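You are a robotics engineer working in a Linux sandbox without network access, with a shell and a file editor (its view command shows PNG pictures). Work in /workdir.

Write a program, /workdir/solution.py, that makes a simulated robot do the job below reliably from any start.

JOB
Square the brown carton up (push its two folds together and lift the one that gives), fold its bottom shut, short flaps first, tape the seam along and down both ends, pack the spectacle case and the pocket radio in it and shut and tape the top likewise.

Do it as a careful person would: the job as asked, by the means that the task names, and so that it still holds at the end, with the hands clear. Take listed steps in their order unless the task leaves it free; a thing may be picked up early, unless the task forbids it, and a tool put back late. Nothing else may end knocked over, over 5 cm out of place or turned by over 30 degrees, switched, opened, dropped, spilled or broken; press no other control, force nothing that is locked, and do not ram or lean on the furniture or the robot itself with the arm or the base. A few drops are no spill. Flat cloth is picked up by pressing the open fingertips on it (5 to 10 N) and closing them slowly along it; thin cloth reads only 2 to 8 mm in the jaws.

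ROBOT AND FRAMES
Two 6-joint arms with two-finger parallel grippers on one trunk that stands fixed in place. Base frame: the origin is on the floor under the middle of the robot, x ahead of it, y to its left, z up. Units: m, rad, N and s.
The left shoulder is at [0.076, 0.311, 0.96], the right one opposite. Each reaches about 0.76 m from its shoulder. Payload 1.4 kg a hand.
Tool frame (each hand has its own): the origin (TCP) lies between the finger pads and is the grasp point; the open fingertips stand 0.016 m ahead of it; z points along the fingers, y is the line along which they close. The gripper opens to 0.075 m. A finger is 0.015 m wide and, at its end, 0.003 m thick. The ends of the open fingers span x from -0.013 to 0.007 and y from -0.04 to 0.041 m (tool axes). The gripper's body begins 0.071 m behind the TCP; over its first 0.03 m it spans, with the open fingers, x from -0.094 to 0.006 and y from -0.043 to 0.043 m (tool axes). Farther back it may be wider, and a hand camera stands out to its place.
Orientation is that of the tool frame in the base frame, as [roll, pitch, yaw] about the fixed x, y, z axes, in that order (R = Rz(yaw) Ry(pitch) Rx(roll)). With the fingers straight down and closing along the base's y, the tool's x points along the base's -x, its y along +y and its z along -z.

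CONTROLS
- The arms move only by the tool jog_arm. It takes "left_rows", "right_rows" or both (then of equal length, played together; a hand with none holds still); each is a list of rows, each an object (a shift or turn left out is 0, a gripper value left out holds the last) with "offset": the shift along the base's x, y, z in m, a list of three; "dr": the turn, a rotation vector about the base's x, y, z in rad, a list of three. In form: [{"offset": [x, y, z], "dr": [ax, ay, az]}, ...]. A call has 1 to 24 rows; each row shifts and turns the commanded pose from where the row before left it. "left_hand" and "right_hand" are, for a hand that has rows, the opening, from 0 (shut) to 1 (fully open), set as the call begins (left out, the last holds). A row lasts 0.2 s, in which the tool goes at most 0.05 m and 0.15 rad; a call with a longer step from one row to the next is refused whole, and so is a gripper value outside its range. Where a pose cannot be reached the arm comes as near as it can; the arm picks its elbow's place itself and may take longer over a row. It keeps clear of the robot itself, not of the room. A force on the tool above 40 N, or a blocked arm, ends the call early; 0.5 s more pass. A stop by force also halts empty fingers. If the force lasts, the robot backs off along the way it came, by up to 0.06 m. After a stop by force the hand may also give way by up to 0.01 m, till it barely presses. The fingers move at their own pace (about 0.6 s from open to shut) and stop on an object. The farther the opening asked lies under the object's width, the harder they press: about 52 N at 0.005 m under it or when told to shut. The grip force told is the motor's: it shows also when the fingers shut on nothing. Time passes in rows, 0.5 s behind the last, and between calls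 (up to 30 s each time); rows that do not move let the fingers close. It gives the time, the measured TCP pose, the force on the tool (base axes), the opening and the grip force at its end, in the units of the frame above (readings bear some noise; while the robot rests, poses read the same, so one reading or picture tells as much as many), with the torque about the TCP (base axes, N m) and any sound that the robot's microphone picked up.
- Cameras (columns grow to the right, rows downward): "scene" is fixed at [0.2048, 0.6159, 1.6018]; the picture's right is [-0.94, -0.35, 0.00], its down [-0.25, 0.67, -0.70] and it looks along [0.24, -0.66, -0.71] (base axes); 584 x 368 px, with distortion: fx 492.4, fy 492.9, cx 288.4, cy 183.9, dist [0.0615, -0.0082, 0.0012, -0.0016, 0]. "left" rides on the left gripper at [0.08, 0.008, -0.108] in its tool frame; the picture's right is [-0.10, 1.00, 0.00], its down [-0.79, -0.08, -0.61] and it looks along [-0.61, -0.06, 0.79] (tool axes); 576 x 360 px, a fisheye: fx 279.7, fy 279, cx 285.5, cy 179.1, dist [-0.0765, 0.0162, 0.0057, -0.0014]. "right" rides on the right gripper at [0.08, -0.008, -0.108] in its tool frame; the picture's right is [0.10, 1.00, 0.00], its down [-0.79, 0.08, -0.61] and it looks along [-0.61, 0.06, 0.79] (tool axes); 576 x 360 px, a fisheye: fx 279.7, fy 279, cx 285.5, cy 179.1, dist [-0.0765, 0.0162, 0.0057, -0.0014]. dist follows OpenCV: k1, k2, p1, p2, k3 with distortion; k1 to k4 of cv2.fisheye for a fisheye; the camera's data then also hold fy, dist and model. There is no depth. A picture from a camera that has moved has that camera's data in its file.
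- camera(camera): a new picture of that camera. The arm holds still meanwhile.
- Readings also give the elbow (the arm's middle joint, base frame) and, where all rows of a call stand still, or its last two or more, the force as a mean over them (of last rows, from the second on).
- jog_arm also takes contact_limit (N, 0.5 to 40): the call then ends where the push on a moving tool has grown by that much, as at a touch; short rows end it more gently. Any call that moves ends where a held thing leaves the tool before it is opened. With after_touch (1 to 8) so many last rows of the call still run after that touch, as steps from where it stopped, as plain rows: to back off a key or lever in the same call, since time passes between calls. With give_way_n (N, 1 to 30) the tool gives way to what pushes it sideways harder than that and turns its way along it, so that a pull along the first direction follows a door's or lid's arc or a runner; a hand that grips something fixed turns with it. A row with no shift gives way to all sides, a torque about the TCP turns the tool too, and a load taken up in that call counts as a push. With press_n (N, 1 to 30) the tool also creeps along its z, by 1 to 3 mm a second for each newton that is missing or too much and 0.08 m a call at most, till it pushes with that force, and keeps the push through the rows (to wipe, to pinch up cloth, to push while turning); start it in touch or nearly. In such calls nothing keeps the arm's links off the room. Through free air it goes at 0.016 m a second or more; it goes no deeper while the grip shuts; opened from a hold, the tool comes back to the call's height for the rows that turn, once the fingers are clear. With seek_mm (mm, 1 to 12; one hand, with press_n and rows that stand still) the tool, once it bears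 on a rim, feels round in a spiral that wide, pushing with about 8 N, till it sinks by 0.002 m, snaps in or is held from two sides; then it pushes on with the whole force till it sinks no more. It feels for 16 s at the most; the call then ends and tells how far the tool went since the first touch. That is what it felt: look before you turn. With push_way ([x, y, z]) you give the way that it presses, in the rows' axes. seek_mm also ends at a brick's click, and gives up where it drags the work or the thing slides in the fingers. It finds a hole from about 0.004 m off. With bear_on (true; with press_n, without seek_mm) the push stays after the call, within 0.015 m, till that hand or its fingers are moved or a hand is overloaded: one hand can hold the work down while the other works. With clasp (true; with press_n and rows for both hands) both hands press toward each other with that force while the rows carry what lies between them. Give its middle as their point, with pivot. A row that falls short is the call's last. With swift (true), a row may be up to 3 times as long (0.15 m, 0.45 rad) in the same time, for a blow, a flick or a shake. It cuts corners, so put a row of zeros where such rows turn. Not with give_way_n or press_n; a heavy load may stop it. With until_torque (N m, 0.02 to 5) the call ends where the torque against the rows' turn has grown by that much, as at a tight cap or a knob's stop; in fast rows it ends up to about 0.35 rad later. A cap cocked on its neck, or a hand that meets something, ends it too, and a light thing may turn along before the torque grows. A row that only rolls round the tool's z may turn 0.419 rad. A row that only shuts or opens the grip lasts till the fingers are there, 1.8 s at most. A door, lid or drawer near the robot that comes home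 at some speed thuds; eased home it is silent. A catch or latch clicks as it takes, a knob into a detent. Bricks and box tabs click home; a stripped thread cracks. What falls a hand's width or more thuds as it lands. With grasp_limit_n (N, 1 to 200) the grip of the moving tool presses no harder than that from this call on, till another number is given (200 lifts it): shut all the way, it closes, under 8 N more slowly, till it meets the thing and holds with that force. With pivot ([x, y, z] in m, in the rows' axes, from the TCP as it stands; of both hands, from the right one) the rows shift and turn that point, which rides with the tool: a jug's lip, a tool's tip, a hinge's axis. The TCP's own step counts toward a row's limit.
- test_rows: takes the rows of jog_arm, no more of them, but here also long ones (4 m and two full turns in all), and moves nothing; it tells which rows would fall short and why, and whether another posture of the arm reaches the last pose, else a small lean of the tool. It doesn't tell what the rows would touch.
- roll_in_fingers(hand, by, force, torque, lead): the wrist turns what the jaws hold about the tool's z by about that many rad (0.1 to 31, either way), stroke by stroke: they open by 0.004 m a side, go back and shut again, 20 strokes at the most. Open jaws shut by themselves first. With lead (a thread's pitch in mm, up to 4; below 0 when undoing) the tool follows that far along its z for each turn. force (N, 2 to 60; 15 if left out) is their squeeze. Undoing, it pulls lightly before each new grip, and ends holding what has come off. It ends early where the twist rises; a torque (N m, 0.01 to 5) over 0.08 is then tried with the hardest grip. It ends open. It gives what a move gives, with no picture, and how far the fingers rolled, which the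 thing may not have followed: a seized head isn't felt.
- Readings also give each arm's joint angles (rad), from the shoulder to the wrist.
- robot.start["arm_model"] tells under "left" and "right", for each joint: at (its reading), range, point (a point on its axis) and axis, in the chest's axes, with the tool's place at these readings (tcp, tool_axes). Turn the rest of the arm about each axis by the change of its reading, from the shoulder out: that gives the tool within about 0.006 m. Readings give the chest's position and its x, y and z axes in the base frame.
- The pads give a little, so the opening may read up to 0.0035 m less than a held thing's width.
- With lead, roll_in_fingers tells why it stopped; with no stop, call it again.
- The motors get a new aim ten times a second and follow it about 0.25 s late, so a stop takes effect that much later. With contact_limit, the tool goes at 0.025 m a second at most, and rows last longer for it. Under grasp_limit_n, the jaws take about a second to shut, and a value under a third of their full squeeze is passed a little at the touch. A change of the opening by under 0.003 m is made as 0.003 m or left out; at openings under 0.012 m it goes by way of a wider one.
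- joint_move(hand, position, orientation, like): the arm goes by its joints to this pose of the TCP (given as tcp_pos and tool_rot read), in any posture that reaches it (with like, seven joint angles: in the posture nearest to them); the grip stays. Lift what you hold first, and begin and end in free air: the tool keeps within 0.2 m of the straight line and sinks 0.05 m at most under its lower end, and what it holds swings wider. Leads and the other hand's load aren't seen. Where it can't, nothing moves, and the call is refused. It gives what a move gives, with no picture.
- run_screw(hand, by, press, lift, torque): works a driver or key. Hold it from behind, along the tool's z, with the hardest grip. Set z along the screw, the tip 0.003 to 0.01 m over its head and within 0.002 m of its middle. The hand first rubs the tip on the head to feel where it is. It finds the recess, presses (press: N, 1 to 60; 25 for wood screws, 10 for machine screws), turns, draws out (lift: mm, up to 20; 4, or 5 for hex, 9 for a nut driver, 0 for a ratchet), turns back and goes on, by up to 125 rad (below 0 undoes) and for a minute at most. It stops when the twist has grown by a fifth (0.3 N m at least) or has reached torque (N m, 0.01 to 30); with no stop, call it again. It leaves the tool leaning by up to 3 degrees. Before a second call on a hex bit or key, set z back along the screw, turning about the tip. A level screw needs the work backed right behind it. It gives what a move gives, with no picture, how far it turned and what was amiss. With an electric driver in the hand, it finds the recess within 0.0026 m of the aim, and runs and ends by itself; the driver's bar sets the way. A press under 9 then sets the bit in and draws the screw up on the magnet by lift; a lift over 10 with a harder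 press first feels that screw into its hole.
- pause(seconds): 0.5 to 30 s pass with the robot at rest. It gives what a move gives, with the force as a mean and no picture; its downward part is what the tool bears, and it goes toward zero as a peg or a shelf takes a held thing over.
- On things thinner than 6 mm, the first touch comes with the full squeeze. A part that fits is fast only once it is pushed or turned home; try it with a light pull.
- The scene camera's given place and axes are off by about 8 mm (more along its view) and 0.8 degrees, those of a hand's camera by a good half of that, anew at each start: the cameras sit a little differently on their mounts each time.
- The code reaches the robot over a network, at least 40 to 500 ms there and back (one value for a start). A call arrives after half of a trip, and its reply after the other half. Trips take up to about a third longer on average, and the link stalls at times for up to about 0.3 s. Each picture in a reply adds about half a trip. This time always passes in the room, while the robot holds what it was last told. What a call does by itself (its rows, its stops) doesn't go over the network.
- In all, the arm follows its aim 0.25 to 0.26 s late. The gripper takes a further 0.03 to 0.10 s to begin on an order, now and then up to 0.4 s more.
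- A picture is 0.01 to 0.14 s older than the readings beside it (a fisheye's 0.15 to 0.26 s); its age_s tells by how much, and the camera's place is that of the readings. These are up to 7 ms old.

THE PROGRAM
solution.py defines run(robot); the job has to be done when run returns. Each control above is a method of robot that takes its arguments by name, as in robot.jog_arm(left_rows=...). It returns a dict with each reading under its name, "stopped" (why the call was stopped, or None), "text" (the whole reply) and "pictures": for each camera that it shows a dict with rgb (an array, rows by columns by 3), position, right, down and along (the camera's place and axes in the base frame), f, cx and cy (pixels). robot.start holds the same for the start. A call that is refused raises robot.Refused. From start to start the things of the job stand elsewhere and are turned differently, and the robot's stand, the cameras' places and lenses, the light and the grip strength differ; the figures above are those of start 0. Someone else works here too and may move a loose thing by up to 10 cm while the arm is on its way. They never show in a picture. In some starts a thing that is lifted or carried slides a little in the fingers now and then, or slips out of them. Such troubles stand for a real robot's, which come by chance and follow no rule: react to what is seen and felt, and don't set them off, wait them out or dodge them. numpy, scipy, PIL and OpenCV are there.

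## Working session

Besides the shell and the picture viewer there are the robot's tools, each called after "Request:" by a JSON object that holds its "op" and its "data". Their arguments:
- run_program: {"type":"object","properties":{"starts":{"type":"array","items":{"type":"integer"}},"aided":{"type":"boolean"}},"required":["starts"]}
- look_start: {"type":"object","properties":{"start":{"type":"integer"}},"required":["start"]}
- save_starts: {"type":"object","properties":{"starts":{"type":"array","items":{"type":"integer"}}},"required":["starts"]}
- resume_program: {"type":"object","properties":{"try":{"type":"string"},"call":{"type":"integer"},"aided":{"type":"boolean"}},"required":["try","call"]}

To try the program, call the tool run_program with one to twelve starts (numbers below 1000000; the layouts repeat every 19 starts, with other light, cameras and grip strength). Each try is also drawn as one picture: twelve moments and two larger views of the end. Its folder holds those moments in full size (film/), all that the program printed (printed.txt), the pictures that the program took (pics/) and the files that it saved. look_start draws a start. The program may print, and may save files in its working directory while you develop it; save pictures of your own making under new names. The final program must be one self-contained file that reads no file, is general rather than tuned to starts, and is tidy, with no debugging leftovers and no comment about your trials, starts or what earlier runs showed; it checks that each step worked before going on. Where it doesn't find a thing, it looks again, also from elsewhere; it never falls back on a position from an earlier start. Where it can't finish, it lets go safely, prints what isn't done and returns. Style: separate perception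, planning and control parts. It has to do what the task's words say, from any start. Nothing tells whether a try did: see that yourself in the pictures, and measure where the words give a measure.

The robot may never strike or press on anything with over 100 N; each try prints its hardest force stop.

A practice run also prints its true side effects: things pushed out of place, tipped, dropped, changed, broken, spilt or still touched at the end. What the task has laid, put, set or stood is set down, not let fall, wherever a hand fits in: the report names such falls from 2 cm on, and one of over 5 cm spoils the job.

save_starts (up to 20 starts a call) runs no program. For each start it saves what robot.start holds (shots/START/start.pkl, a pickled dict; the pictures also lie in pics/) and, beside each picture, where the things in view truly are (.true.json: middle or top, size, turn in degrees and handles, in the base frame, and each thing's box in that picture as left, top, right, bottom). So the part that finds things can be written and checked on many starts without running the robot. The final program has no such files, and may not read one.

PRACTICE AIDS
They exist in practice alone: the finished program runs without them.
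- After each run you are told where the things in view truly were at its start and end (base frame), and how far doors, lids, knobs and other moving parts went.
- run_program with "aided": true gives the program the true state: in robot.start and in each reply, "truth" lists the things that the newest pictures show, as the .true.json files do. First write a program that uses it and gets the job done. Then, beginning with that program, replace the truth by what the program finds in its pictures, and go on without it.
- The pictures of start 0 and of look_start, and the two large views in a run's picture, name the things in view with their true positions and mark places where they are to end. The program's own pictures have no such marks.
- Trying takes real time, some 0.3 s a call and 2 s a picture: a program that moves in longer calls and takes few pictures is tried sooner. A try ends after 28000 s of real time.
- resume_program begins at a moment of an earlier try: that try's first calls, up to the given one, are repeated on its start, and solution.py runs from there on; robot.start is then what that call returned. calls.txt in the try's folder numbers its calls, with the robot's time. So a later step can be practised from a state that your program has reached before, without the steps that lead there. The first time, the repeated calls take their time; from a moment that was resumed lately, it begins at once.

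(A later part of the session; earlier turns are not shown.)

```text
truly, at the end (base frame, m): brown carton middle [0.408, -0.17, 0.856], turned -30.0 degrees; spectacle case middle [0.471, 0.199, 0.757], turned 13.0 degrees; pocket radio middle [0.552, 0.214, 0.77], turned 99.0 degrees; red tape gun middle [0.755, -0.294, 0.764], turned 98.0 degrees; carton leaflet middle [0.893, -0.18, 0.868], turned -85.0 degrees; brown carton right top flap middle [0.546, -0.162, 0.777], turned to -0.1 degrees (shut 90.0, open 0.0); brown carton right wall middle [0.546, -0.161, 0.856], turned to 87.4 degrees (shut 90.0, open 0.0); brown carton left bottom flap middle [0.385, -0.069, 0.896], turned to 93.7 degrees (shut 90.0, open 0.0); brown carton back bottom flap middle [0.476, -0.066, 0.926], turned to 51.8 degrees (shut 90.0, open 0.0); brown carton left wall middle [0.353, -0.048, 0.856], turned to 87.4 degrees (shut 90.0, open 0.0); brown carton back wall middle [0.491, -0.04, 0.856], turned to 92.6 degrees (shut 90.0, open 0.0); brown carton back top flap middle [0.491, -0.04, 0.773], turned to -0.2 degrees (shut 90.0, open 0.0); brown carton front top flap middle [0.408, -0.169, 0.773], turned to 0.9 degrees (shut 90.0, open 0.0); lost property tray middle [0.511, 0.204, 0.742], turned 11.0 degrees; brown carton front bottom flap middle [0.423, -0.143, 0.925], turned to 52.3 degrees (shut 90.0, open 0.0); brown carton left top flap middle [0.353, -0.049, 0.777], turned to 1.3 degrees (shut 90.0, open 0.0)
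truly, parts that move: brown carton right bottom flap turns from 90 (shut) to 0 (open) degrees: -0 at the start, -0 to 156.9 on the way, 94.9 at the end; brown carton back bottom flap turns from 90 (shut) to 0 (open) degrees: 0 at the start, -9.4 to 89.7 on the way, 51.8 at the end; brown carton back wall turns from 90 (shut) to 0 (open) degrees: 178 at the start, 45 to 178 on the way, 92.6 at the end; brown carton back top flap turns from 90 (shut) to 0 (open) degrees: 0 at the start, -0.8 to 1.3 on the way, -0.2 at the end; brown carton left bottom flap turns from 90 (shut) to 0 (open) degrees: 0 at the start, 0 to 156.8 on the way, 93.7 at the end; brown carton front bottom flap turns from 90 (shut) to 0 (open) degrees: 0 at the start, -3.2 to 90.4 on the way, 52.3 at the end; brown carton left wall turns from 90 (shut) to 0 (open) degrees: 2 at the start, 2 to 135 on the way, 87.4 at the end; brown carton left top flap turns from 90 (shut) to 0 (open) degrees: 0 at the start, 0 to 5.3 on the way, 1.3 at the end
#0 finding the    #6 survey True cart ERR 16 -4 z0.742 y0.4 t0 c=2 tape ERR 18 -7 z0.764 y1.0 t0  pock ERR 20 3 z0.770 y0.4 t0  spec ERR 18 3 z0.757 y0.2 t0  tray ERR 20 2 z0.742 y2.2 t0 
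#6 making room #33 squaring the #91 standing it  #115 folding the  #230 laying the t gun (0, 0) tape(0.458 -0.604 22.5) 0.55 
#256 taping the b DROP share 0.87 of 30 at [ 0.65 -0.28  1.16] x [-0.07 -0.05 -1.  ] z [-0.78 -0.62  0.09]
  #271 heard thud
#272 TROUBLE ['seal', 'tape', 'sight_gun', 'go', 'travel', 'send_']
Trouble: test drop.
gun (0, 0) tape(0.801 -0.366 96.3) -2.38 ERR 22 0 z0.764 y-0.7 t0 
  #293 STOP stopped in row 12 (right hand): the arm was blocked (hand on something outside); the commanded pose is now the measured one []
#293 TROUBLE ['seal', 'retrieve_gun', 'park_gun', 'move_gun', 'gun_in_reach', 'draw_gun', 'draw', 'send_', 'follow_', 'jog', 'move']
Trouble: stopped in row 12 (right hand): the arm was blocked (hand on something outside); the commanded pose is now the measured one.
gun (0, 0) tape(0.796 -0.366 96.3) -2.25 ERR 17 -0 z0.764 y-0.7 t0 
  #314 STOP stopped in row 12 (right hand): the arm was blocked (hand on something outside); the commanded pose is now the measured one []
#314 TROUBLE ['seal', 'retrieve_gun', 'park_gun', 'move_gun', 'gun_in_reach', 'draw_gun', 'draw', 'send_', 'follow_', 'jog', 'move']
Trouble: stopped in row 12 (right hand): the arm was blocked (hand on something outside); the commanded pose is now the measured one.
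gun (0, 0) tape(0.798 -0.367 97.0) -2.35 ERR 18 -1 z0.764 y-0.0 t0 
  #335 STOP stopped in row 12 (right hand): the arm was blocked (hand on something outside); the commanded pose is now the measured one []
#335 TROUBLE ['seal', 'retrieve_gun', 'park_gun', 'move_gun', 'gun_in_reach', 'draw_gun', 'draw', 'send_', 'follow_', 'jog', 'move']
Trouble: stopped in row 12 (right hand): the arm was blocked (hand on something outside); the commanded pose is now the measured one.
gun (0, 0) tape(0.798 -0.368 97.5) -2.36 ERR 16 -2 z0.764 y-0.5 t0 
  #356 STOP stopped in row 12 (right hand): the arm was blocked (hand on something outside); the commanded pose is now the measured one []
#356 TROUBLE ['seal', 'retrieve_gun', 'park_gun', 'move_gun', 'gun_in_reach', 'draw_gun', 'draw', 'send_', 'follow_', 'jog', 'move']
end #356 t=555 cpu=80

start 2: the program ran to its end; ended at 933 s after 575 calls; force stops 0; side effects: none; picture: runs/157_start2/film.png
truly, at the start (base frame, m): brown carton middle [0.555, -0.169, 0.737], turned -109.0 degrees; spectacle case middle [0.527, 0.088, 0.757], turned 18.0 degrees; brown carton inside top [0.518, -0.157, 0.813], turned -109.0 degrees; pocket radio middle [0.605, 0.111, 0.77], turned 104.0 degrees; brown carton back bottom flap middle [0.428, -0.284, 0.746], turned to 0.0 degrees (shut 90.0, open 0.0); brown carton right bottom flap middle [0.42, -0.319, 0.739], turned to -0.0 degrees (shut 90.0, open 0.0); brown carton front bottom flap middle [0.476, -0.142, 0.737], turned to 0.0 degrees (shut 90.0, open 0.0); brown carton left bottom flap middle [0.491, -0.11, 0.743], turned to 0.0 degrees (shut 90.0, open 0.0); brown carton back wall middle [0.507, -0.311, 0.746], turned to 178.0 degrees (shut 90.0, open 0.0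); brown carton left wall middle [0.567, -0.136, 0.743], turned to 2.0 degrees (shut 90.0, open 0.0); brown carton back top flap middle [0.586, -0.338, 0.746], turned to 0.0 degrees (shut 90.0, open 0.0); brown carton front top flap middle [0.635, -0.196, 0.737], turned to 0.0 degrees (shut 90.0, open 0.0); brown carton left top flap middle [0.642, -0.162, 0.743], turned to 0.0 degrees (shut 90.0, open 0.0)
truly, at the end (base frame, m): brown carton middle [0.441, -0.173, 0.856], turned -30.0 degrees; spectacle case middle [0.543, 0.088, 0.757], turned 20.0 degrees; brown carton inside top [0.48, -0.106, 0.896], turned -30.0 degrees; pocket radio middle [0.62, 0.114, 0.77], turned 106.0 degrees; brown carton left bottom flap middle [0.418, -0.072, 0.898], turned to 90.6 degrees (shut 90.0, open 0.0); brown carton front bottom flap middle [0.46, -0.14, 0.902], turned to 90.3 degrees (shut 90.0, open 0.0); brown carton left wall middle [0.386, -0.052, 0.856], turned to 87.4 degrees (shut 90.0, open 0.0); brown carton back bottom flap middle [0.505, -0.076, 0.902], turned to 90.3 degrees (shut 90.0, open 0.0); brown carton left top flap middle [0.386, -0.052, 0.777], turned to 0.0 degrees (shut 90.0, open 0.0); brown carton front top flap middle [0.441, -0.172, 0.773], turned to 0.4 degrees (shut 90.0, open 0.0); brown carton right bottom flap middle [0.547, -0.144, 0.898], turned to 90.8 degrees (shut 90.0, open 0.0); brown carton back wall middle [0.524, -0.043, 0.856], turned to 92.6 degrees (shut 90.0, open 0.0); brown carton right wall middle [0.579, -0.164, 0.856], turned to 87.4 degrees (shut 90.0, open 0.0); brown carton back top flap middle [0.524, -0.043, 0.773], turned to 0.0 degrees (shut 90.0, open 0.0)
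truly, parts that move: brown carton back bottom flap turns from 90 (shut) to 0 (open) degrees: 0 at the start, -6.9 to 90.3 on the way, 90.3 at the end; brown carton right bottom flap turns from 90 (shut) to 0 (open) degrees: -0 at the start, -0 to 150.5 on the way, 90.8 at the end; brown carton front bottom flap turns from 90 (shut) to 0 (open) degrees: 0 at the start, -1.8 to 90.3 on the way, 90.3 at the end; brown carton left bottom flap turns from 90 (shut) to 0 (open) degrees: 0 at the start, 0 to 149.8 on the way, 90.6 at the end; brown carton back wall turns from 90 (shut) to 0 (open) degrees: 178 at the start, 45 to 178 on the way, 92.6 at the end; brown carton left wall turns from 90 (shut) to 0 (open) degrees: 2 at the start, 2 to 135 on the way, 87.4 at the end; brown carton back top flap turns from 90 (shut) to 0 (open) degrees: 0 at the start, -1.7 to 2.1 on the way, 0 at the end; brown carton front top flap turns from 90 (shut) to 0 (open) degrees: 0 at the start, -1.1 to 5 on the way, 0.4 at the end
#0 finding the    #6 survey True cart ERR c=2 tape ERR 16 -4 z0.764 y-0.2 t0  pock ERR 19 3 z0.770 y0.1 t0  spec ERR 16 1 z0.757 y0.5 t0  tray ERR 19 3 z0.742 y2.5 t0 
#6 making room #35 squaring the #94 standing it  #117 folding the  #231 laying the t gun (0, 0) tape(0.511 -0.602 8.9) 0.55 
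#257 taping the b DROP share 0.97 of 30 at [ 0.65 -0.23  1.17] x [ 0.1  -0.09 -0.99] z [-0.63 -0.77  0.01]
  #272 heard thud
#273 TROUBLE ['seal', 'tape', 'sight_gun', 'go', 'travel', 'send_']
Trouble: test drop.
gun (0, 0) tape(0.865 -0.318 116.0) -4.57 ERR 7 12 z0.764 y2.0 t0 
  #294 STOP stopped in row 12 (right hand): the arm was blocked (hand on something outside); the commanded pose is now the measured one []
#294 TROUBLE ['seal', 'retrieve_gun', 'park_gun', 'move_gun', 'gun_in_reach', 'draw_gun', 'draw', 'send_', 'follow_', 'jog', 'move']
Trouble: stopped in row 12 (right hand): the arm was blocked (hand on something outside); the commanded pose is now the measured one.
gun (0, 0) tape(0.871 -0.332 113.2) -4.7 ERR 12 -2 z0.764 y-0.8 t0 
  #315 STOP stopped in row 16 (right hand): the arm was blocked (hand on something outside); the commanded pose is now the measured one []
#315 TROUBLE ['seal', 'retrieve_gun', 'park_gun', 'move_gun', 'gun_in_reach', 'draw_gun', 'draw', 'send_', 'follow_', 'jog', 'move']
Trouble: stopped in row 16 (right hand): the arm was blocked (hand on something outside); the commanded pose is now the measured one.
gun (0, 0) tape(0.749 -0.392 78.6) -0.66 ERR 14 -4 z0.764 y0.6 t0 
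gun (0, 0) tape(0.734 -0.397 77.4) -0.46 ERR 13 -4 z0.764 y0.4 t0 
gun (0, 0) tape(0.727 -0.402 76.3) -0.3 ERR 13 -5 z0.764 y0.3 t0 
gun (0, 0) tape(0.700 -0.416 76.2) -0.13 ERR 12 -5 z0.764 y0.2 t0 
gun (0, 0) tape(0.524 -0.483 68.0) 0.53 ERR 11 -7 z0.764 y0.0 t0 
load 0.755 [-16 2 3] (0.459 -0.697 -0.0879)
taped TTTTTTTTTTT
#525 putting the  gun (0, 0) tape(0.504 -0.483 60.0) 0.55 ERR 9 -4 z0.764 y-0.0 t0 
#551 putting the  #573 taking the h The carton is packed and taped.
end #575 t=933 cpu=112

start 6: the program ran to its end; ended at 867 s after 502 calls; force stops 0; side effects: none; picture: runs/157_start6/film.png
truly, at the start (base frame, m): brown carton middle [0.465, -0.201, 0.737], turned -82.0 degrees; spectacle case middle [0.49, 0.11, 0.757], turned 99.0 degrees; brown carton inside top [0.425, -0.206, 0.813], turned -82.0 degrees; pocket radio middle [0.48, 0.191, 0.77], turned -175.0 degrees; brown carton front bottom flap middle [0.382, -0.212, 0.737], turned to 0.0 degrees (shut 90.0, open 0.0); brown carton left bottom flap middle [0.381, -0.177, 0.743], turned to 0.0 degrees (shut 90.0, open 0.0); brown carton back bottom flap middle [0.401, -0.361, 0.746], turned to 0.0 degrees (shut 90.0, open 0.0); brown carton left wall middle [0.46, -0.166, 0.743], turned to 2.0 degrees (shut 90.0, open 0.0); brown carton back wall middle [0.484, -0.35, 0.746], turned to 178.0 degrees (shut 90.0, open 0.0); brown carton left top flap middle [0.539, -0.156, 0.743], turned to 0.0 degrees (shut 90.0, open 0.0); brown carton front top flap middle [0.548, -0.19, 0.737], turned to 0.0 degrees (shut 90.0, open 0.0); brown carton back top flap middle [0.567, -0.339, 0.746], turned to 0.0 degrees (shut 90.0, open 0.0); lost property tray middle [0.485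, 0.15, 0.742], turned 97.0 degrees
truly, at the end (base frame, m): brown carton middle [0.416, -0.169, 0.856], turned -33.0 degrees; spectacle case middle [0.49, 0.11, 0.757], turned 99.0 degrees; brown carton inside top [0.458, -0.105, 0.896], turned -33.0 degrees; pocket radio middle [0.48, 0.191, 0.77], turned -175.0 degrees; brown carton front bottom flap middle [0.437, -0.137, 0.902], turned to 90.4 degrees (shut 90.0, open 0.0); brown carton left bottom flap middle [0.398, -0.067, 0.895], turned to 95.0 degrees (shut 90.0, open 0.0); brown carton left wall middle [0.368, -0.044, 0.856], turned to 87.4 degrees (shut 90.0, open 0.0); brown carton front top flap middle [0.416, -0.168, 0.773], turned to 0.6 degrees (shut 90.0, open 0.0); brown carton back bottom flap middle [0.485, -0.076, 0.902], turned to 90.3 degrees (shut 90.0, open 0.0); brown carton left top flap middle [0.368, -0.045, 0.777], turned to 0.0 degrees (shut 90.0, open 0.0); brown carton back wall middle [0.506, -0.044, 0.856], turned to 92.6 degrees (shut 90.0, open 0.0); brown carton back top flap middle [0.506, -0.044, 0.773], turned to 0.1 degrees (shut 90.0, open 0.0); lost property tray middle [0.485, 0.15, 0.742], turned 97.0 degrees
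truly, parts that move: brown carton front bottom flap turns from 90 (shut) to 0 (open) degrees: 0 at the start, -1.2 to 90.5 on the way, 90.4 at the end; brown carton left bottom flap turns from 90 (shut) to 0 (open) degrees: 0 at the start, 0 to 161.5 on the way, 95 at the end; brown carton back bottom flap turns from 90 (shut) to 0 (open) degrees: 0 at the start, -8.9 to 90.3 on the way, 90.3 at the end; brown carton left wall turns from 90 (shut) to 0 (open) degrees: 2 at the start, 2 to 135 on the way, 87.4 at the end; brown carton back wall turns from 90 (shut) to 0 (open) degrees: 178 at the start, 45 to 178 on the way, 92.6 at the end; brown carton left top flap turns from 90 (shut) to 0 (open) degrees: 0 at the start, 0 to 0 on the way, 0 at the end; brown carton front top flap turns from 90 (shut) to 0 (open) degrees: 0 at the start, -1.7 to 5.5 on the way, 0.6 at the end; brown carton back top flap turns from 90 (shut) to 0 (open) degrees: 0 at the start, -0.9 to 6.2 on the way, 0.1 at the end
#0 finding the    #6 survey True cart ERR 0 -2 z0.742 y-0.5 t0 c=2 tape ERR 1 -4 z0.764 y1.7 t0  pock ERR 2 5 z0.770 y-0.7 t0  spec ERR 1 3 z0.757 y-0.1 t0  tray ERR 2 5 z0.742 y1.9 t0 
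#6 making room #6 squaring the #62 standing it  #86 folding the  #197 laying the t   #201 look NO 0.00/10.7 0.00/7.2 tape(0.428 -0.676 6.7) 
gun (0, 0) tape(0.435 -0.675 5.5) 0.55 ERR 8 -2 z0.764 y0.5 t0 
#227 taping the b DROP share 0.70 of 38 at [ 0.63 -0.35  1.09] x [-0.34  0.28 -0.9 ] z [-0.9  -0.38  0.22]
  #242 heard thud
#243 TROUBLE ['seal', 'tape', 'sight_gun', 'go', 'travel', 'send_']
Trouble: test drop.
  #254 look NO 0.00/7.2,0.00/7.0,0.00/7.0,0.00/7.0 0.00/6.1,0.00/9.1,0.00/13.8,0.00/5.5 tape(0.636 -0.348 134.9) ERR -99 145 z0.784 y7.9 t90 
gun (-90, 21) tape(0.732 -0.498 128.5) -0.38 ERR -3 -5 z0.784 y1.5 t90 
  #271 STOP stopped in row 8 (right hand): the arm was blocked (hand on something outside); the commanded pose is now the measured one []
#271 TROUBLE ['seal', 'retrieve_gun', 'park_gun', 'move_gun', 'gun_in_reach', 'draw_gun', 'draw', 'send_', 'follow_', 'jog', 'move']
Trouble: stopped in row 8 (right hand): the arm was blocked (hand on something outside); the commanded pose is now the measured one.
gun (-90, 21) tape(0.696 -0.497 119.2) -0.16 ERR -3 -9 z0.784 y1.2 t90 
gun (-90, 21) tape(0.607 -0.475 84.1) 0.22 ERR -3 -4 z0.784 y1.1 t90 
  #324 STOP None ["rightrow 1 (row 1: the arm can't take that pose from this posture; short by 0.0 m and 0.07 rad)"]
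#324 TROUBLE ['seal', 'retrieve_gun', 'park_gun', 'move_gun', 'gun_in_reach', 'right_gun', 'lay', 'grip', 'follow_', 'jog', 'move']
Trouble: right hand out of reach, approached as far as the arm can: row 1 (row 1: the arm can't take that pose from this posture; short by 0.0 m and 0.07 rad).
gun (-25, 0) tape(0.494 -0.466 -180.2) 0.42 ERR -3 18 z0.772 y-16.2 t8 
  #345 look NO 0.00/5.7 0.15/8.4,0.00/6.1,0.00/6.2,0.19/8.8,0.00/6.3 tape(0.494 -0.466 -180.2) ERR -9 17 z0.764 y-14.2 t0 
gun (0, 0) tape(0.492 -0.512 76.6) 0.48 ERR 0 -4 z0.764 y0.6 t0 
load 0.751 [-1 0 -1] (0.979 -2.27 0.0727)
taped TTTTTTTTTTT
#475 putting the  gun (0, 0) tape(0.497 -0.495 58.6) 0.55 ERR 5 5 z0.764 y-0.4 t0 
#500 putting the  #500 taking the h The carton is packed and taped.
end #502 t=867 cpu=108

start 10: the program ran to its end; ended at 1246 s after 645 calls; force stops 1, the hardest at 40 N; side effects: none; picture: runs/157_start10/film.png
truly, at the start (base frame, m): spectacle case middle [0.457, 0.122, 0.757], turned 118.0 degrees; brown carton inside top [0.375, -0.116, 0.813], turned -108.0 degrees; pocket radio middle [0.42, 0.196, 0.77], turned -156.0 degrees; brown carton back bottom flap middle [0.288, -0.245, 0.746], turned to 0.0 degrees (shut 90.0, open 0.0); brown carton back wall middle [0.368, -0.27, 0.746], turned to 178.0 degrees (shut 90.0, open 0.0); brown carton right bottom flap middle [0.281, -0.28, 0.739], turned to -0.0 degrees (shut 90.0, open 0.0); brown carton right wall middle [0.357, -0.304, 0.739], turned to 2.0 degrees (shut 90.0, open 0.0); brown carton front bottom flap middle [0.333, -0.102, 0.737], turned to 0.0 degrees (shut 90.0, open 0.0); brown carton left bottom flap middle [0.347, -0.07, 0.743], turned to 0.0 degrees (shut 90.0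, open 0.0); brown carton left wall middle [0.424, -0.094, 0.743], turned to 2.0 degrees (shut 90.0, open 0.0); brown carton back top flap middle [0.447, -0.296, 0.746], turned to 0.0 degrees (shut 90.0, open 0.0); brown carton right top flap middle [0.433, -0.328, 0.739], turned to -0.0 degrees (shut 90.0, open 0.0); brown carton front top flap middle [0.493, -0.153, 0.737], turned to 0.0 degrees (shut 90.0, open 0.0); lost property tray middle [0.439, 0.158, 0.742], turned 116.0 degrees; brown carton left top flap middle [0.5, -0.118, 0.743], turned to 0.0 degrees (shut 90.0, open 0.0); red tape gun middle [0.469, -0.496, 0.764], turned 22.0 degrees
truly, at the end (base frame, m): brown carton middle [0.402, -0.178, 0.856], turned -36.0 degrees; spectacle case middle [0.456, 0.131, 0.757], turned 115.0 degrees; brown carton inside top [0.448, -0.116, 0.896], turned -36.0 degrees; pocket radio middle [0.422, 0.203, 0.77], turned -158.0 degrees; brown carton front bottom flap middle [0.425, -0.147, 0.902], turned to 90.5 degrees (shut 90.0, open 0.0); brown carton left bottom flap middle [0.389, -0.074, 0.893], turned to 97.3 degrees (shut 90.0, open 0.0); brown carton left wall middle [0.36, -0.051, 0.856], turned to 88.1 degrees (shut 90.0, open 0.0); brown carton back bottom flap middle [0.474, -0.087, 0.902], turned to 90.6 degrees (shut 90.0, open 0.0); brown carton right bottom flap middle [0.51, -0.16, 0.892], turned to 99.0 degrees (shut 90.0, open 0.0); brown carton front top flap middle [0.403, -0.177, 0.773], turned to 0.8 degrees (shut 90.0, open 0.0); brown carton right wall middle [0.54, -0.183, 0.856], turned to 88.1 degrees (shut 90.0, open 0.0); brown carton left top flap middle [0.36, -0.051, 0.777], turned to 0.0 degrees (shut 90.0, open 0.0); brown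 carton back wall middle [0.497, -0.056, 0.856], turned to 91.9 degrees (shut 90.0, open 0.0); brown carton right top flap middle [0.54, -0.183, 0.777], turned to -0.0 degrees (shut 90.0, open 0.0); brown carton back top flap middle [0.497, -0.056, 0.773], turned to -0.0 degrees (shut 90.0, open 0.0); lost property tray middle [0.439, 0.165, 0.742], turned 114.0 degrees
truly, parts that move: brown carton back bottom flap turns from 90 (shut) to 0 (open) degrees: 0 at the start, -8.7 to 90.6 on the way, 90.6 at the end; brown carton back wall turns from 90 (shut) to 0 (open) degrees: 178 at the start, 45 to 178 on the way, 91.9 at the end; brown carton right bottom flap turns from 90 (shut) to 0 (open) degrees: -0 at the start, -0 to 164.9 on the way, 99 at the end; brown carton right wall turns from 90 (shut) to 0 (open) degrees: 2 at the start, 2 to 135 on the way, 88.1 at the end; brown carton front bottom flap turns from 90 (shut) to 0 (open) degrees: 0 at the start, -2.8 to 90.6 on the way, 90.5 at the end; brown carton left bottom flap turns from 90 (shut) to 0 (open) degrees: 0 at the start, 0 to 160.7 on the way, 97.3 at the end; brown carton left wall turns from 90 (shut) to 0 (open) degrees: 2 at the start, 2 to 135 on the way, 88.1 at the end; brown carton back top flap turns from 90 (shut) to 0 (open) degrees: 0 at the start, -1 to 0.7 on the way, -0 at the end
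538 22.3) 0.55 
#279 taping the b DROP share 0.72 of 34 at [ 0.6  -0.44  1.11] x [-0.27  0.32 -0.91] z [-0.96  0.02  0.29]
  #311 heard thud
#312 TROUBLE ['seal', 'tape', 'sight_gun', 'go', 'travel', 'send_']
Trouble: test drop.
  #323 look NO 0.00/5.4,0.00/5.8,0.00/5.7,0.00/8.7 0.00/6.7,0.00/10.3,0.00/5.5,0.00/7.4 tape(0.600 -0.443 123.8) ERR 43 154 z0.762 y12.8 t176 
  #328 look NO 0.00/5.1,0.00/5.1,0.00/5.3,0.00/7.2 0.00/5.6,0.00/5.9,0.00/5.0,0.00/10.6 tape(0.600 -0.443 123.8) ERR 43 154 z0.762 y12.8 t176 
  #333 look NO 0.00/5.3,0.00/5.9,0.00/5.3,0.00/7.0 0.00/6.7,0.00/5.2,0.00/5.7,0.00/6.2 tape(0.600 -0.443 123.8) ERR 43 154 z0.762 y12.8 t176 
  #338 look NO 0.00/5.1,0.00/5.9,0.00/5.2,0.00/9.3 0.00/5.2,0.00/5.6,0.00/5.2,0.00/9.7 tape(0.600 -0.443 123.8) ERR 43 154 z0.762 y12.8 t176 
  #343 look NO 0.00/5.2,0.00/16.0,0.00/5.3,0.00/10.6 0.00/5.1,0.00/5.8,0.00/6.0,0.00/5.3 tape(0.600 -0.443 123.8) ERR 43 154 z0.762 y12.8 t176 
gun (180, 4) tape(0.524 -0.605 113.2) 0.55 ERR -33 -7 z0.762 y2.2 t176 
  #357 look NO 0.00/4.9 0.20/5.7,0.00/5.8,0.00/16.4,0.00/11.2 tape(0.524 -0.605 113.2) ERR -33 -7 z0.762 y2.2 t176 
  #374 STOP stopped in row 3 (right hand): the arm was blocked (hand on something outside); the commanded pose is now the measured one []
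#374 TROUBLE ['seal', 'retrieve_gun', 'park_gun', 'move_gun', 'gun_in_reach', 'right_gun', 'take', 'pick_up', 'reach', 'send_', 'follow_', 'jog', 'move']
Trouble: stopped in row 3 (right hand): the arm was blocked (hand on something outside); the commanded pose is now the measured one.
gun (180, 4) tape(0.551 -0.637 112.7) 0.55 ERR -30 -6 z0.762 y1.7 t176 
  #419 STOP stopped in row 3 (right hand): the arm was blocked (hand on something outside); the commanded pose is now the measured one []
#419 TROUBLE ['seal', 'retrieve_gun', 'park_gun', 'move_gun', 'gun_in_reach', 'right_gun', 'take', 'pick_up', 'reach', 'send_', 'follow_', 'jog', 'move']
Trouble: stopped in row 3 (right hand): the arm was blocked (hand on something outside); the commanded pose is now the measured one.
gun (180, 4) tape(0.573 -0.676 112.7) 0.26 ERR -29 -10 z0.762 y2.7 t176 
gun (-90, 21) tape(0.511 -0.495 -176.4) 0.55 ERR 4 -9 z0.784 y-0.4 t90 
gun (0, 0) tape(0.489 -0.459 -162.4) 0.55 ERR 10 4 z0.777 y2.6 t12 
load 0.913 [-10 -1 1] (0.281 -2.06 -1.18)
taped TTTTTTTTTTT
#617 putting the  gun (0, 0) tape(0.507 -0.482 67.9) 0.55 ERR 8 2 z0.764 y0.9 t0 
#643 putting the  #643 taking the h The carton is packed and taped.
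end #645 t=1246 cpu=166

start 14: the program ran to its end; ended at 633 s after 406 calls; force stops 0; side effects: found tray was pushed out of place; picture: runs/157_start14/film.png
truly, at the start (base frame, m): brown carton middle [0.472, -0.085, 0.737], turned -77.0 degrees; spectacle case middle [0.486, 0.201, 0.757], turned -89.0 degrees; brown carton inside top [0.433, -0.094, 0.813], turned -77.0 degrees; pocket radio middle [0.484, 0.119, 0.77], turned -3.0 degrees; brown carton front bottom flap middle [0.39, -0.104, 0.737], turned to 0.0 degrees (shut 90.0, open 0.0); brown carton left bottom flap middle [0.386, -0.069, 0.743], turned to 0.0 degrees (shut 90.0, open 0.0); brown carton back bottom flap middle [0.423, -0.25, 0.746], turned to 0.0 degrees (shut 90.0, open 0.0); brown carton left wall middle [0.464, -0.051, 0.743], turned to 2.0 degrees (shut 90.0, open 0.0); brown carton back wall middle [0.505, -0.232, 0.746], turned to 178.0 degrees (shut 90.0, open 0.0); brown carton left top flap middle [0.542, -0.034, 0.743], turned to 0.0 degrees (shut 90.0, open 0.0); brown carton front top flap middle [0.554, -0.067, 0.737], turned to 0.0 degrees (shut 90.0, open 0.0); brown carton back top flap middle [0.587, -0.213, 0.746], turned to 0.0 degrees (shut 90.0, open 0.0); lost property tray middle [0.485, 0.161, 0.742], turned -91.0 degrees
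truly, at the end (base frame, m): brown carton middle [0.359, -0.133, 0.856], turned -27.0 degrees; spectacle case middle [0.482, 0.258, 0.757], turned -84.0 degrees; brown carton inside top [0.394, -0.065, 0.896], turned -27.0 degrees; pocket radio middle [0.487, 0.179, 0.77], turned -2.0 degrees; brown carton back bottom flap middle [0.421, -0.026, 0.927], turned to 50.0 degrees (shut 90.0, open 0.0); brown carton right bottom flap middle [0.463, -0.099, 0.895], turned to 94.6 degrees (shut 90.0, open 0.0); brown carton front bottom flap middle [0.373, -0.107, 0.926], turned to 52.1 degrees (shut 90.0, open 0.0); brown carton back wall middle [0.434, 0.0, 0.856], turned to 92.6 degrees (shut 90.0, open 0.0); brown carton left bottom flap middle [0.33, -0.034, 0.895], turned to 95.6 degrees (shut 90.0, open 0.0); brown carton left wall middle [0.297, -0.015, 0.856], turned to 87.4 degrees (shut 90.0, open 0.0); brown carton back top flap middle [0.434, 0.0, 0.773], turned to 0.5 degrees (shut 90.0, open 0.0); brown carton front top flap middle [0.359, -0.133, 0.773], turned to 1.0 degrees (shut 90.0, open 0.0); brown carton left top flap middle [0.298, -0.016, 0.777], turned to 1.3 degrees (shut 90.0, open 0.0); red tape gun middle [0.725, -0.229, 0.81], turned 167.0 degrees; lost property tray middle [0.485, 0.218, 0.742], turned -86.0 degrees
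truly, parts that move: brown carton front bottom flap turns from 90 (shut) to 0 (open) degrees: 0 at the start, -2.5 to 90.4 on the way, 52.1 at the end; brown carton left bottom flap turns from 90 (shut) to 0 (open) degrees: 0 at the start, 0 to 158.8 on the way, 95.6 at the end; brown carton back bottom flap turns from 90 (shut) to 0 (open) degrees: 0 at the start, -10.2 to 86.9 on the way, 50 at the end; brown carton left wall turns from 90 (shut) to 0 (open) degrees: 2 at the start, 2 to 135 on the way, 87.4 at the end; brown carton back wall turns from 90 (shut) to 0 (open) degrees: 178 at the start, 45 to 178 on the way, 92.6 at the end; brown carton left top flap turns from 90 (shut) to 0 (open) degrees: 0 at the start, 0 to 3.2 on the way, 1.3 at the end; brown carton front top flap turns from 90 (shut) to 0 (open) degrees: 0 at the start, -1.3 to 1.4 on the way, 1 at the end; brown carton back top flap turns from 90 (shut) to 0 (open) degrees: 0 at the start, -0.6 to 2 on the way, 0.5 at the end
#0 finding the    #6 survey True cart ERR 6 -2 z0.742 y-0.2 t0 c=2 tape ERR 6 -5 z0.764 y1.1 t0  pock ERR 6 2 z0.770 y-1.0 t0  spec ERR 7 3 z0.757 y-0.2 t0  tray ERR 6 6 z0.742 y0.6 t0 
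#6 making room   #11 look NO 0.51/5.8 0.51/5.8 tray(0.491 0.167 -0.4) ERR 6 6 z0.742 y0.6 t0 
  #22 look NO 0.51/6.0 0.51/6.0 tray(0.492 0.168 -1.3) ERR 7 7 z0.742 y-0.3 t0 
#43 squaring the #83 standing it  #107 folding the  #221 laying the t gun (0, 0) tape(0.450 -0.680 10.1) 0.55 
#246 taping the b DROP share 1.09 of 41 at [ 0.64 -0.19  1.18] x [ 0.16 -0.08 -0.98] z [-0.48 -0.88 -0.01]
  #261 heard thud
#262 TROUBLE ['seal', 'tape', 'sight_gun', 'go', 'travel', 'send_']
Trouble: test drop.
  #273 look NO 0.00/7.5,0.00/8.2,0.00/7.2,0.00/7.4 0.00/70.7,0.37/34.4,0.49/19.1,0.42/9.5 tape(0.632 -0.190 -15.5) ERR -170 39 z0.810 y-2.5 t90 
  #278 look NO 0.00/7.7,0.00/6.6,0.00/6.4,0.00/6.1 0.00/6.8,0.00/10.4,0.48/15.6,0.25/8.9 tape(0.632 -0.190 -15.5) ERR -170 39 z0.810 y-2.5 t90 
  #283 look NO 0.00/7.4,0.00/7.7,0.00/6.4,0.00/6.0 0.00/6.4,0.00/70.7,0.00/70.7,0.20/7.3 tape(0.632 -0.190 -15.5) ERR -170 39 z0.810 y-2.5 t90 
  #288 look NO 0.00/7.0,0.00/6.8,0.00/6.5,0.00/6.1 0.00/6.7,0.53/37.1,0.00/13.8,0.43/9.8 tape(0.632 -0.190 -15.5) ERR -170 39 z0.810 y-2.5 t90 
#298 TROUBLE ['seal', 'retrieve_gun', 'check', 'inspect']
Trouble: the tape gun is not to be seen as it should be.
#334 TROUBLE ['seal', 'retrieve_gun', 'check', 'inspect']
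Trouble: the tape gun is not to be seen as it should be.
#370 TROUBLE ['seal', 'retrieve_gun', 'check', 'inspect']
Trouble: the tape gun is not to be seen as it should be.
#406 TROUBLE ['seal', 'retrieve_gun', 'check', 'inspect']
end #406 t=632 cpu=128

start 18: the program ran to its end; ended at 897 s after 438 calls; force stops 0; side effects: none; picture: runs/157_start18/film.png
truly, at the start (base frame, m): brown carton middle [0.462, -0.156, 0.737], turned -77.0 degrees; spectacle case middle [0.451, 0.243, 0.757], turned -69.0 degrees; brown carton inside top [0.424, -0.165, 0.813], turned -77.0 degrees; pocket radio middle [0.477, 0.166, 0.77], turned 17.0 degrees; brown carton left bottom flap middle [0.377, -0.14, 0.743], turned to 0.0 degrees (shut 90.0, open 0.0); brown carton front bottom flap middle [0.381, -0.175, 0.737], turned to 0.0 degrees (shut 90.0, open 0.0); brown carton left wall middle [0.455, -0.122, 0.743], turned to 2.0 degrees (shut 90.0, open 0.0); brown carton back bottom flap middle [0.413, -0.321, 0.746], turned to 0.0 degrees (shut 90.0, open 0.0); brown carton left top flap middle [0.533, -0.105, 0.743], turned to 0.0 degrees (shut 90.0, open 0.0); brown carton front top flap middle [0.544, -0.138, 0.737], turned to 0.0 degrees (shut 90.0, open 0.0); brown carton back wall middle [0.495, -0.303, 0.746], turned to 178.0 degrees (shut 90.0, open 0.0); brown carton right bottom flap middle [0.425, -0.354, 0.739], turned to -0.0 degrees (shut 90.0, open 0.0); lost property tray middle [0.464, 0.205, 0.742], turned -71.0 degrees; brown carton back top flap middle [0.577, -0.284, 0.746], turned to 0.0 degrees (shut 90.0, open 0.0)
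truly, at the end (base frame, m): brown carton middle [0.429, -0.169, 0.856], turned -29.0 degrees; spectacle case middle [0.451, 0.243, 0.757], turned -69.0 degrees; brown carton inside top [0.467, -0.102, 0.896], turned -29.0 degrees; pocket radio middle [0.477, 0.166, 0.77], turned 17.0 degrees; brown carton left bottom flap middle [0.404, -0.069, 0.894], turned to 97.0 degrees (shut 90.0, open 0.0); brown carton front bottom flap middle [0.448, -0.136, 0.902], turned to 90.4 degrees (shut 90.0, open 0.0); brown carton left wall middle [0.372, -0.049, 0.856], turned to 87.4 degrees (shut 90.0, open 0.0); brown carton back bottom flap middle [0.491, -0.072, 0.902], turned to 90.4 degrees (shut 90.0, open 0.0); brown carton right bottom flap middle [0.535, -0.139, 0.894], turned to 95.6 degrees (shut 90.0, open 0.0); brown carton left top flap middle [0.373, -0.05, 0.777], turned to 1.2 degrees (shut 90.0, open 0.0); brown carton back wall middle [0.51, -0.038, 0.856], turned to 92.6 degrees (shut 90.0, open 0.0); brown carton front top flap middle [0.43, -0.169, 0.773], turned to 0.6 degrees (shut 90.0, open 0.0); brown carton right wall middle [0.567, -0.158, 0.856], turned to 87.4 degrees (shut 90.0, open 0.0); brown carton back top flap middle [0.51, -0.039, 0.773], turned to 0.4 degrees (shut 90.0, open 0.0); brown carton right top flap middle [0.567, -0.159, 0.777], turned to -0.0 degrees (shut 90.0, open 0.0); lost property tray middle [0.464, 0.205, 0.742], turned -71.0 degrees
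truly, parts that move: brown carton left bottom flap turns from 90 (shut) to 0 (open) degrees: 0 at the start, 0 to 160.2 on the way, 97 at the end; brown carton front bottom flap turns from 90 (shut) to 0 (open) degrees: 0 at the start, -0.9 to 90.5 on the way, 90.4 at the end; brown carton left wall turns from 90 (shut) to 0 (open) degrees: 2 at the start, 2 to 135 on the way, 87.4 at the end; brown carton back bottom flap turns from 90 (shut) to 0 (open) degrees: 0 at the start, -10.1 to 90.4 on the way, 90.4 at the end; brown carton left top flap turns from 90 (shut) to 0 (open) degrees: 0 at the start, 0 to 3.7 on the way, 1.2 at the end; brown carton front top flap turns from 90 (shut) to 0 (open) degrees: 0 at the start, -0.5 to 2.8 on the way, 0.6 at the end; brown carton back wall turns from 90 (shut) to 0 (open) degrees: 178 at the start, 45 to 178 on the way, 92.6 at the end; brown carton right bottom flap turns from 90 (shut) to 0 (open) degrees: -0 at the start, -0 to 157.8 on the way, 95.6 at the end
#0 finding the    #6 survey True cart ERR -6 -7 z0.742 y-0.9 t0 c=2 tape ERR -9 -8 z0.764 y0.5 t0  pock ERR -1 -3 z0.770 y-1.9 t0  spec ERR -2 -3 z0.757 y-0.8 t0  tray ERR -1 4 z0.742 y-0.3 t0 
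#6 making room #6 squaring the #62 standing it  #86 folding the  #202 laying the t gun (0, 0) tape(0.439 -0.641 24.5) 0.55 
#228 taping the b DROP share 0.89 of 37 at [ 0.65 -0.26  1.15] x [-0.08  0.01 -1.  ] z [-0.68 -0.73  0.05]
  #243 heard thud
#244 TROUBLE ['seal', 'tape', 'sight_gun', 'go', 'travel', 'send_']
Trouble: test drop.
gun (0, 0) tape(0.794 -0.420 114.4) -3.09 ERR -12 -9 z0.764 y-0.6 t0 
gun (0, 0) tape(0.790 -0.423 111.8) -2.9 ERR -10 -7 z0.764 y-0.2 t0 
gun (0, 0) tape(0.718 -0.435 112.3) -1.11 ERR -11 -8 z0.764 y0.3 t0 
gun (0, 0) tape(0.532 -0.522 116.0) 0.45 ERR -11 -9 z0.764 y-0.0 t0 
load 0.686 [-7 -2 -1] (0.987 -0.86 -1.24)
taped TTTTTTTTTTT
#408 putting the  gun (0, 0) tape(0.490 -0.494 70.4) 0.55 ERR -9 -6 z0.764 y0.4 t0 
#436 putting the  #436 taking the h The carton is packed and taped.
end #438 t=897 cpu=85
```

```bash
cd /workdir; ls runs | tail -9; for s in 16 2; do echo == $s; ls runs/157_start$s | head -20; grep -n -E "^draw|STOP|TROUBLE" runs/157_start$s/detail.txt 2>/dev/null | cut -c1-170 | head -40; done
```

```text
156_start9
157_start1
157_start10
157_start14
157_start16
157_start18
157_start2
157_start6
157_start9
== 16
calls.txt
detail.txt
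film
film.png
looks.pkl
pics
printed.txt
solution.py
state_0.pkl
state_115.pkl
state_230.pkl
state_256.pkl
state_33.pkl
state_6.pkl
state_91.pkl
144:#272 TROUBLE ['seal', 'tape', 'sight_gun', 'go', 'travel', 'send_']
151:  #293 STOP stopped in row 12 (right hand): the arm was blocked (hand on something outside); the commanded pose is now the measured one []
153:#293 TROUBLE ['seal', 'retrieve_gun', 'park_gun', 'move_gun', 'gun_in_reach', 'draw_gun', 'draw', 'send_', 'follow_', 'jog', 'move']
159:  #314 STOP stopped in row 12 (right hand): the arm was blocked (hand on something outside); the commanded pose is now the measured one []
161:#314 TROUBLE ['seal', 'retrieve_gun', 'park_gun', 'move_gun', 'gun_in_reach', 'draw_gun', 'draw', 'send_', 'follow_', 'jog', 'move']
167:  #335 STOP stopped in row 12 (right hand): the arm was blocked (hand on something outside); the commanded pose is now the measured one []
169:#335 TROUBLE ['seal', 'retrieve_gun', 'park_gun', 'move_gun', 'gun_in_reach', 'draw_gun', 'draw', 'send_', 'follow_', 'jog', 'move']
175:  #356 STOP stopped in row 12 (right hand): the arm was blocked (hand on something outside); the commanded pose is now the measured one []
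177:#356 TROUBLE ['seal', 'retrieve_gun', 'park_gun', 'move_gun', 'gun_in_reach', 'draw_gun', 'draw', 'send_', 'follow_', 'jog', 'move']
== 2
calls.txt
detail.txt
film
film.png
looks.pkl
pics
printed.txt
solution.py
state_0.pkl
state_117.pkl
state_231.pkl
state_257.pkl
state_35.pkl
state_525.pkl
state_551.pkl
state_573.pkl
state_6.pkl
state_94.pkl
151:#273 TROUBLE ['seal', 'tape', 'sight_gun', 'go', 'travel', 'send_']
158:  #294 STOP stopped in row 12 (right hand): the arm was blocked (hand on something outside); the commanded pose is now the measured one []
160:#294 TROUBLE ['seal', 'retrieve_gun', 'park_gun', 'move_gun', 'gun_in_reach', 'draw_gun', 'draw', 'send_', 'follow_', 'jog', 'move']
167:draw 0 [-1 1 0] -4.47 (0.872 0.339 -0.353)
168:  #315 STOP stopped in row 16 (right hand): the arm was blocked (hand on something outside); the commanded pose is now the measured one []
170:#315 TROUBLE ['seal', 'retrieve_gun', 'park_gun', 'move_gun', 'gun_in_reach', 'draw_gun', 'draw', 'send_', 'follow_', 'jog', 'move']
177:draw 0 [-2 0 0] -5.37 (0.831 -0.0889 -0.549)
179:draw 0.25 [1 9 -3] -5.94 (0.828 -0.0886 -0.553)
180:draw 0.5 [-34 0 -53] -6.61 (0.825 -0.0882 -0.558)
181:draw 0.75 [-19 0 -50] -7 (0.822 -0.0879 -0.563)
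182:draw 1 [-13 3 -38] -7 (0.819 -0.0875 -0.568)
183:draw 1 [-13 4 -37] -7 (0.819 -0.0875 -0.568)
189:draw 0 [-5 0 -1] -5.69 (0.815 0.0212 -0.579)
190:draw 0.25 [1 7 -5] -6.3 (0.815 0.0225 -0.579)
191:draw 0.5 [-35 0 -55] -7 (0.815 0.0238 -0.578)
192:draw 0.75 [-16 0 -44] -7 (0.816 0.0251 -0.578)
193:draw 1 [-12 4 -34] -7 (0.816 0.0264 -0.578)
194:draw 1 [-13 5 -33] -7 (0.816 0.0264 -0.578)
200:draw 0 [-4 1 -2] -6.03 (0.807 0.168 -0.567)
202:draw 0.25 [6 4 -3] -6.78 (0.807 0.168 -0.567)
203:draw 0.5 [-36 1 -55] -7 (0.807 0.168 -0.566)
204:draw 0.75 [-14 -1 -41] -7 (0.807 0.168 -0.566)
205:draw 1 [-9 0 -29] -7 (0.807 0.168 -0.566)
206:draw 1 [-9 3 -27] -7 (0.807 0.168 -0.566)
211:draw 0 [-5 0 -2] -6.29 (0.719 0 -0.695)
213:draw 0.25 [7 5 -3] -6.87 (0.719 0 -0.695)
214:draw 0.5 [1 0 -4] -7 (0.719 0 -0.695)
215:draw 0.75 [1 0 -4] -7 (0.719 0 -0.695)
216:draw 1 [0 0 -4] -7 (0.719 0 -0.695)
217:draw 1 [0 0 -4] -7 (0.719 0 -0.695)
```

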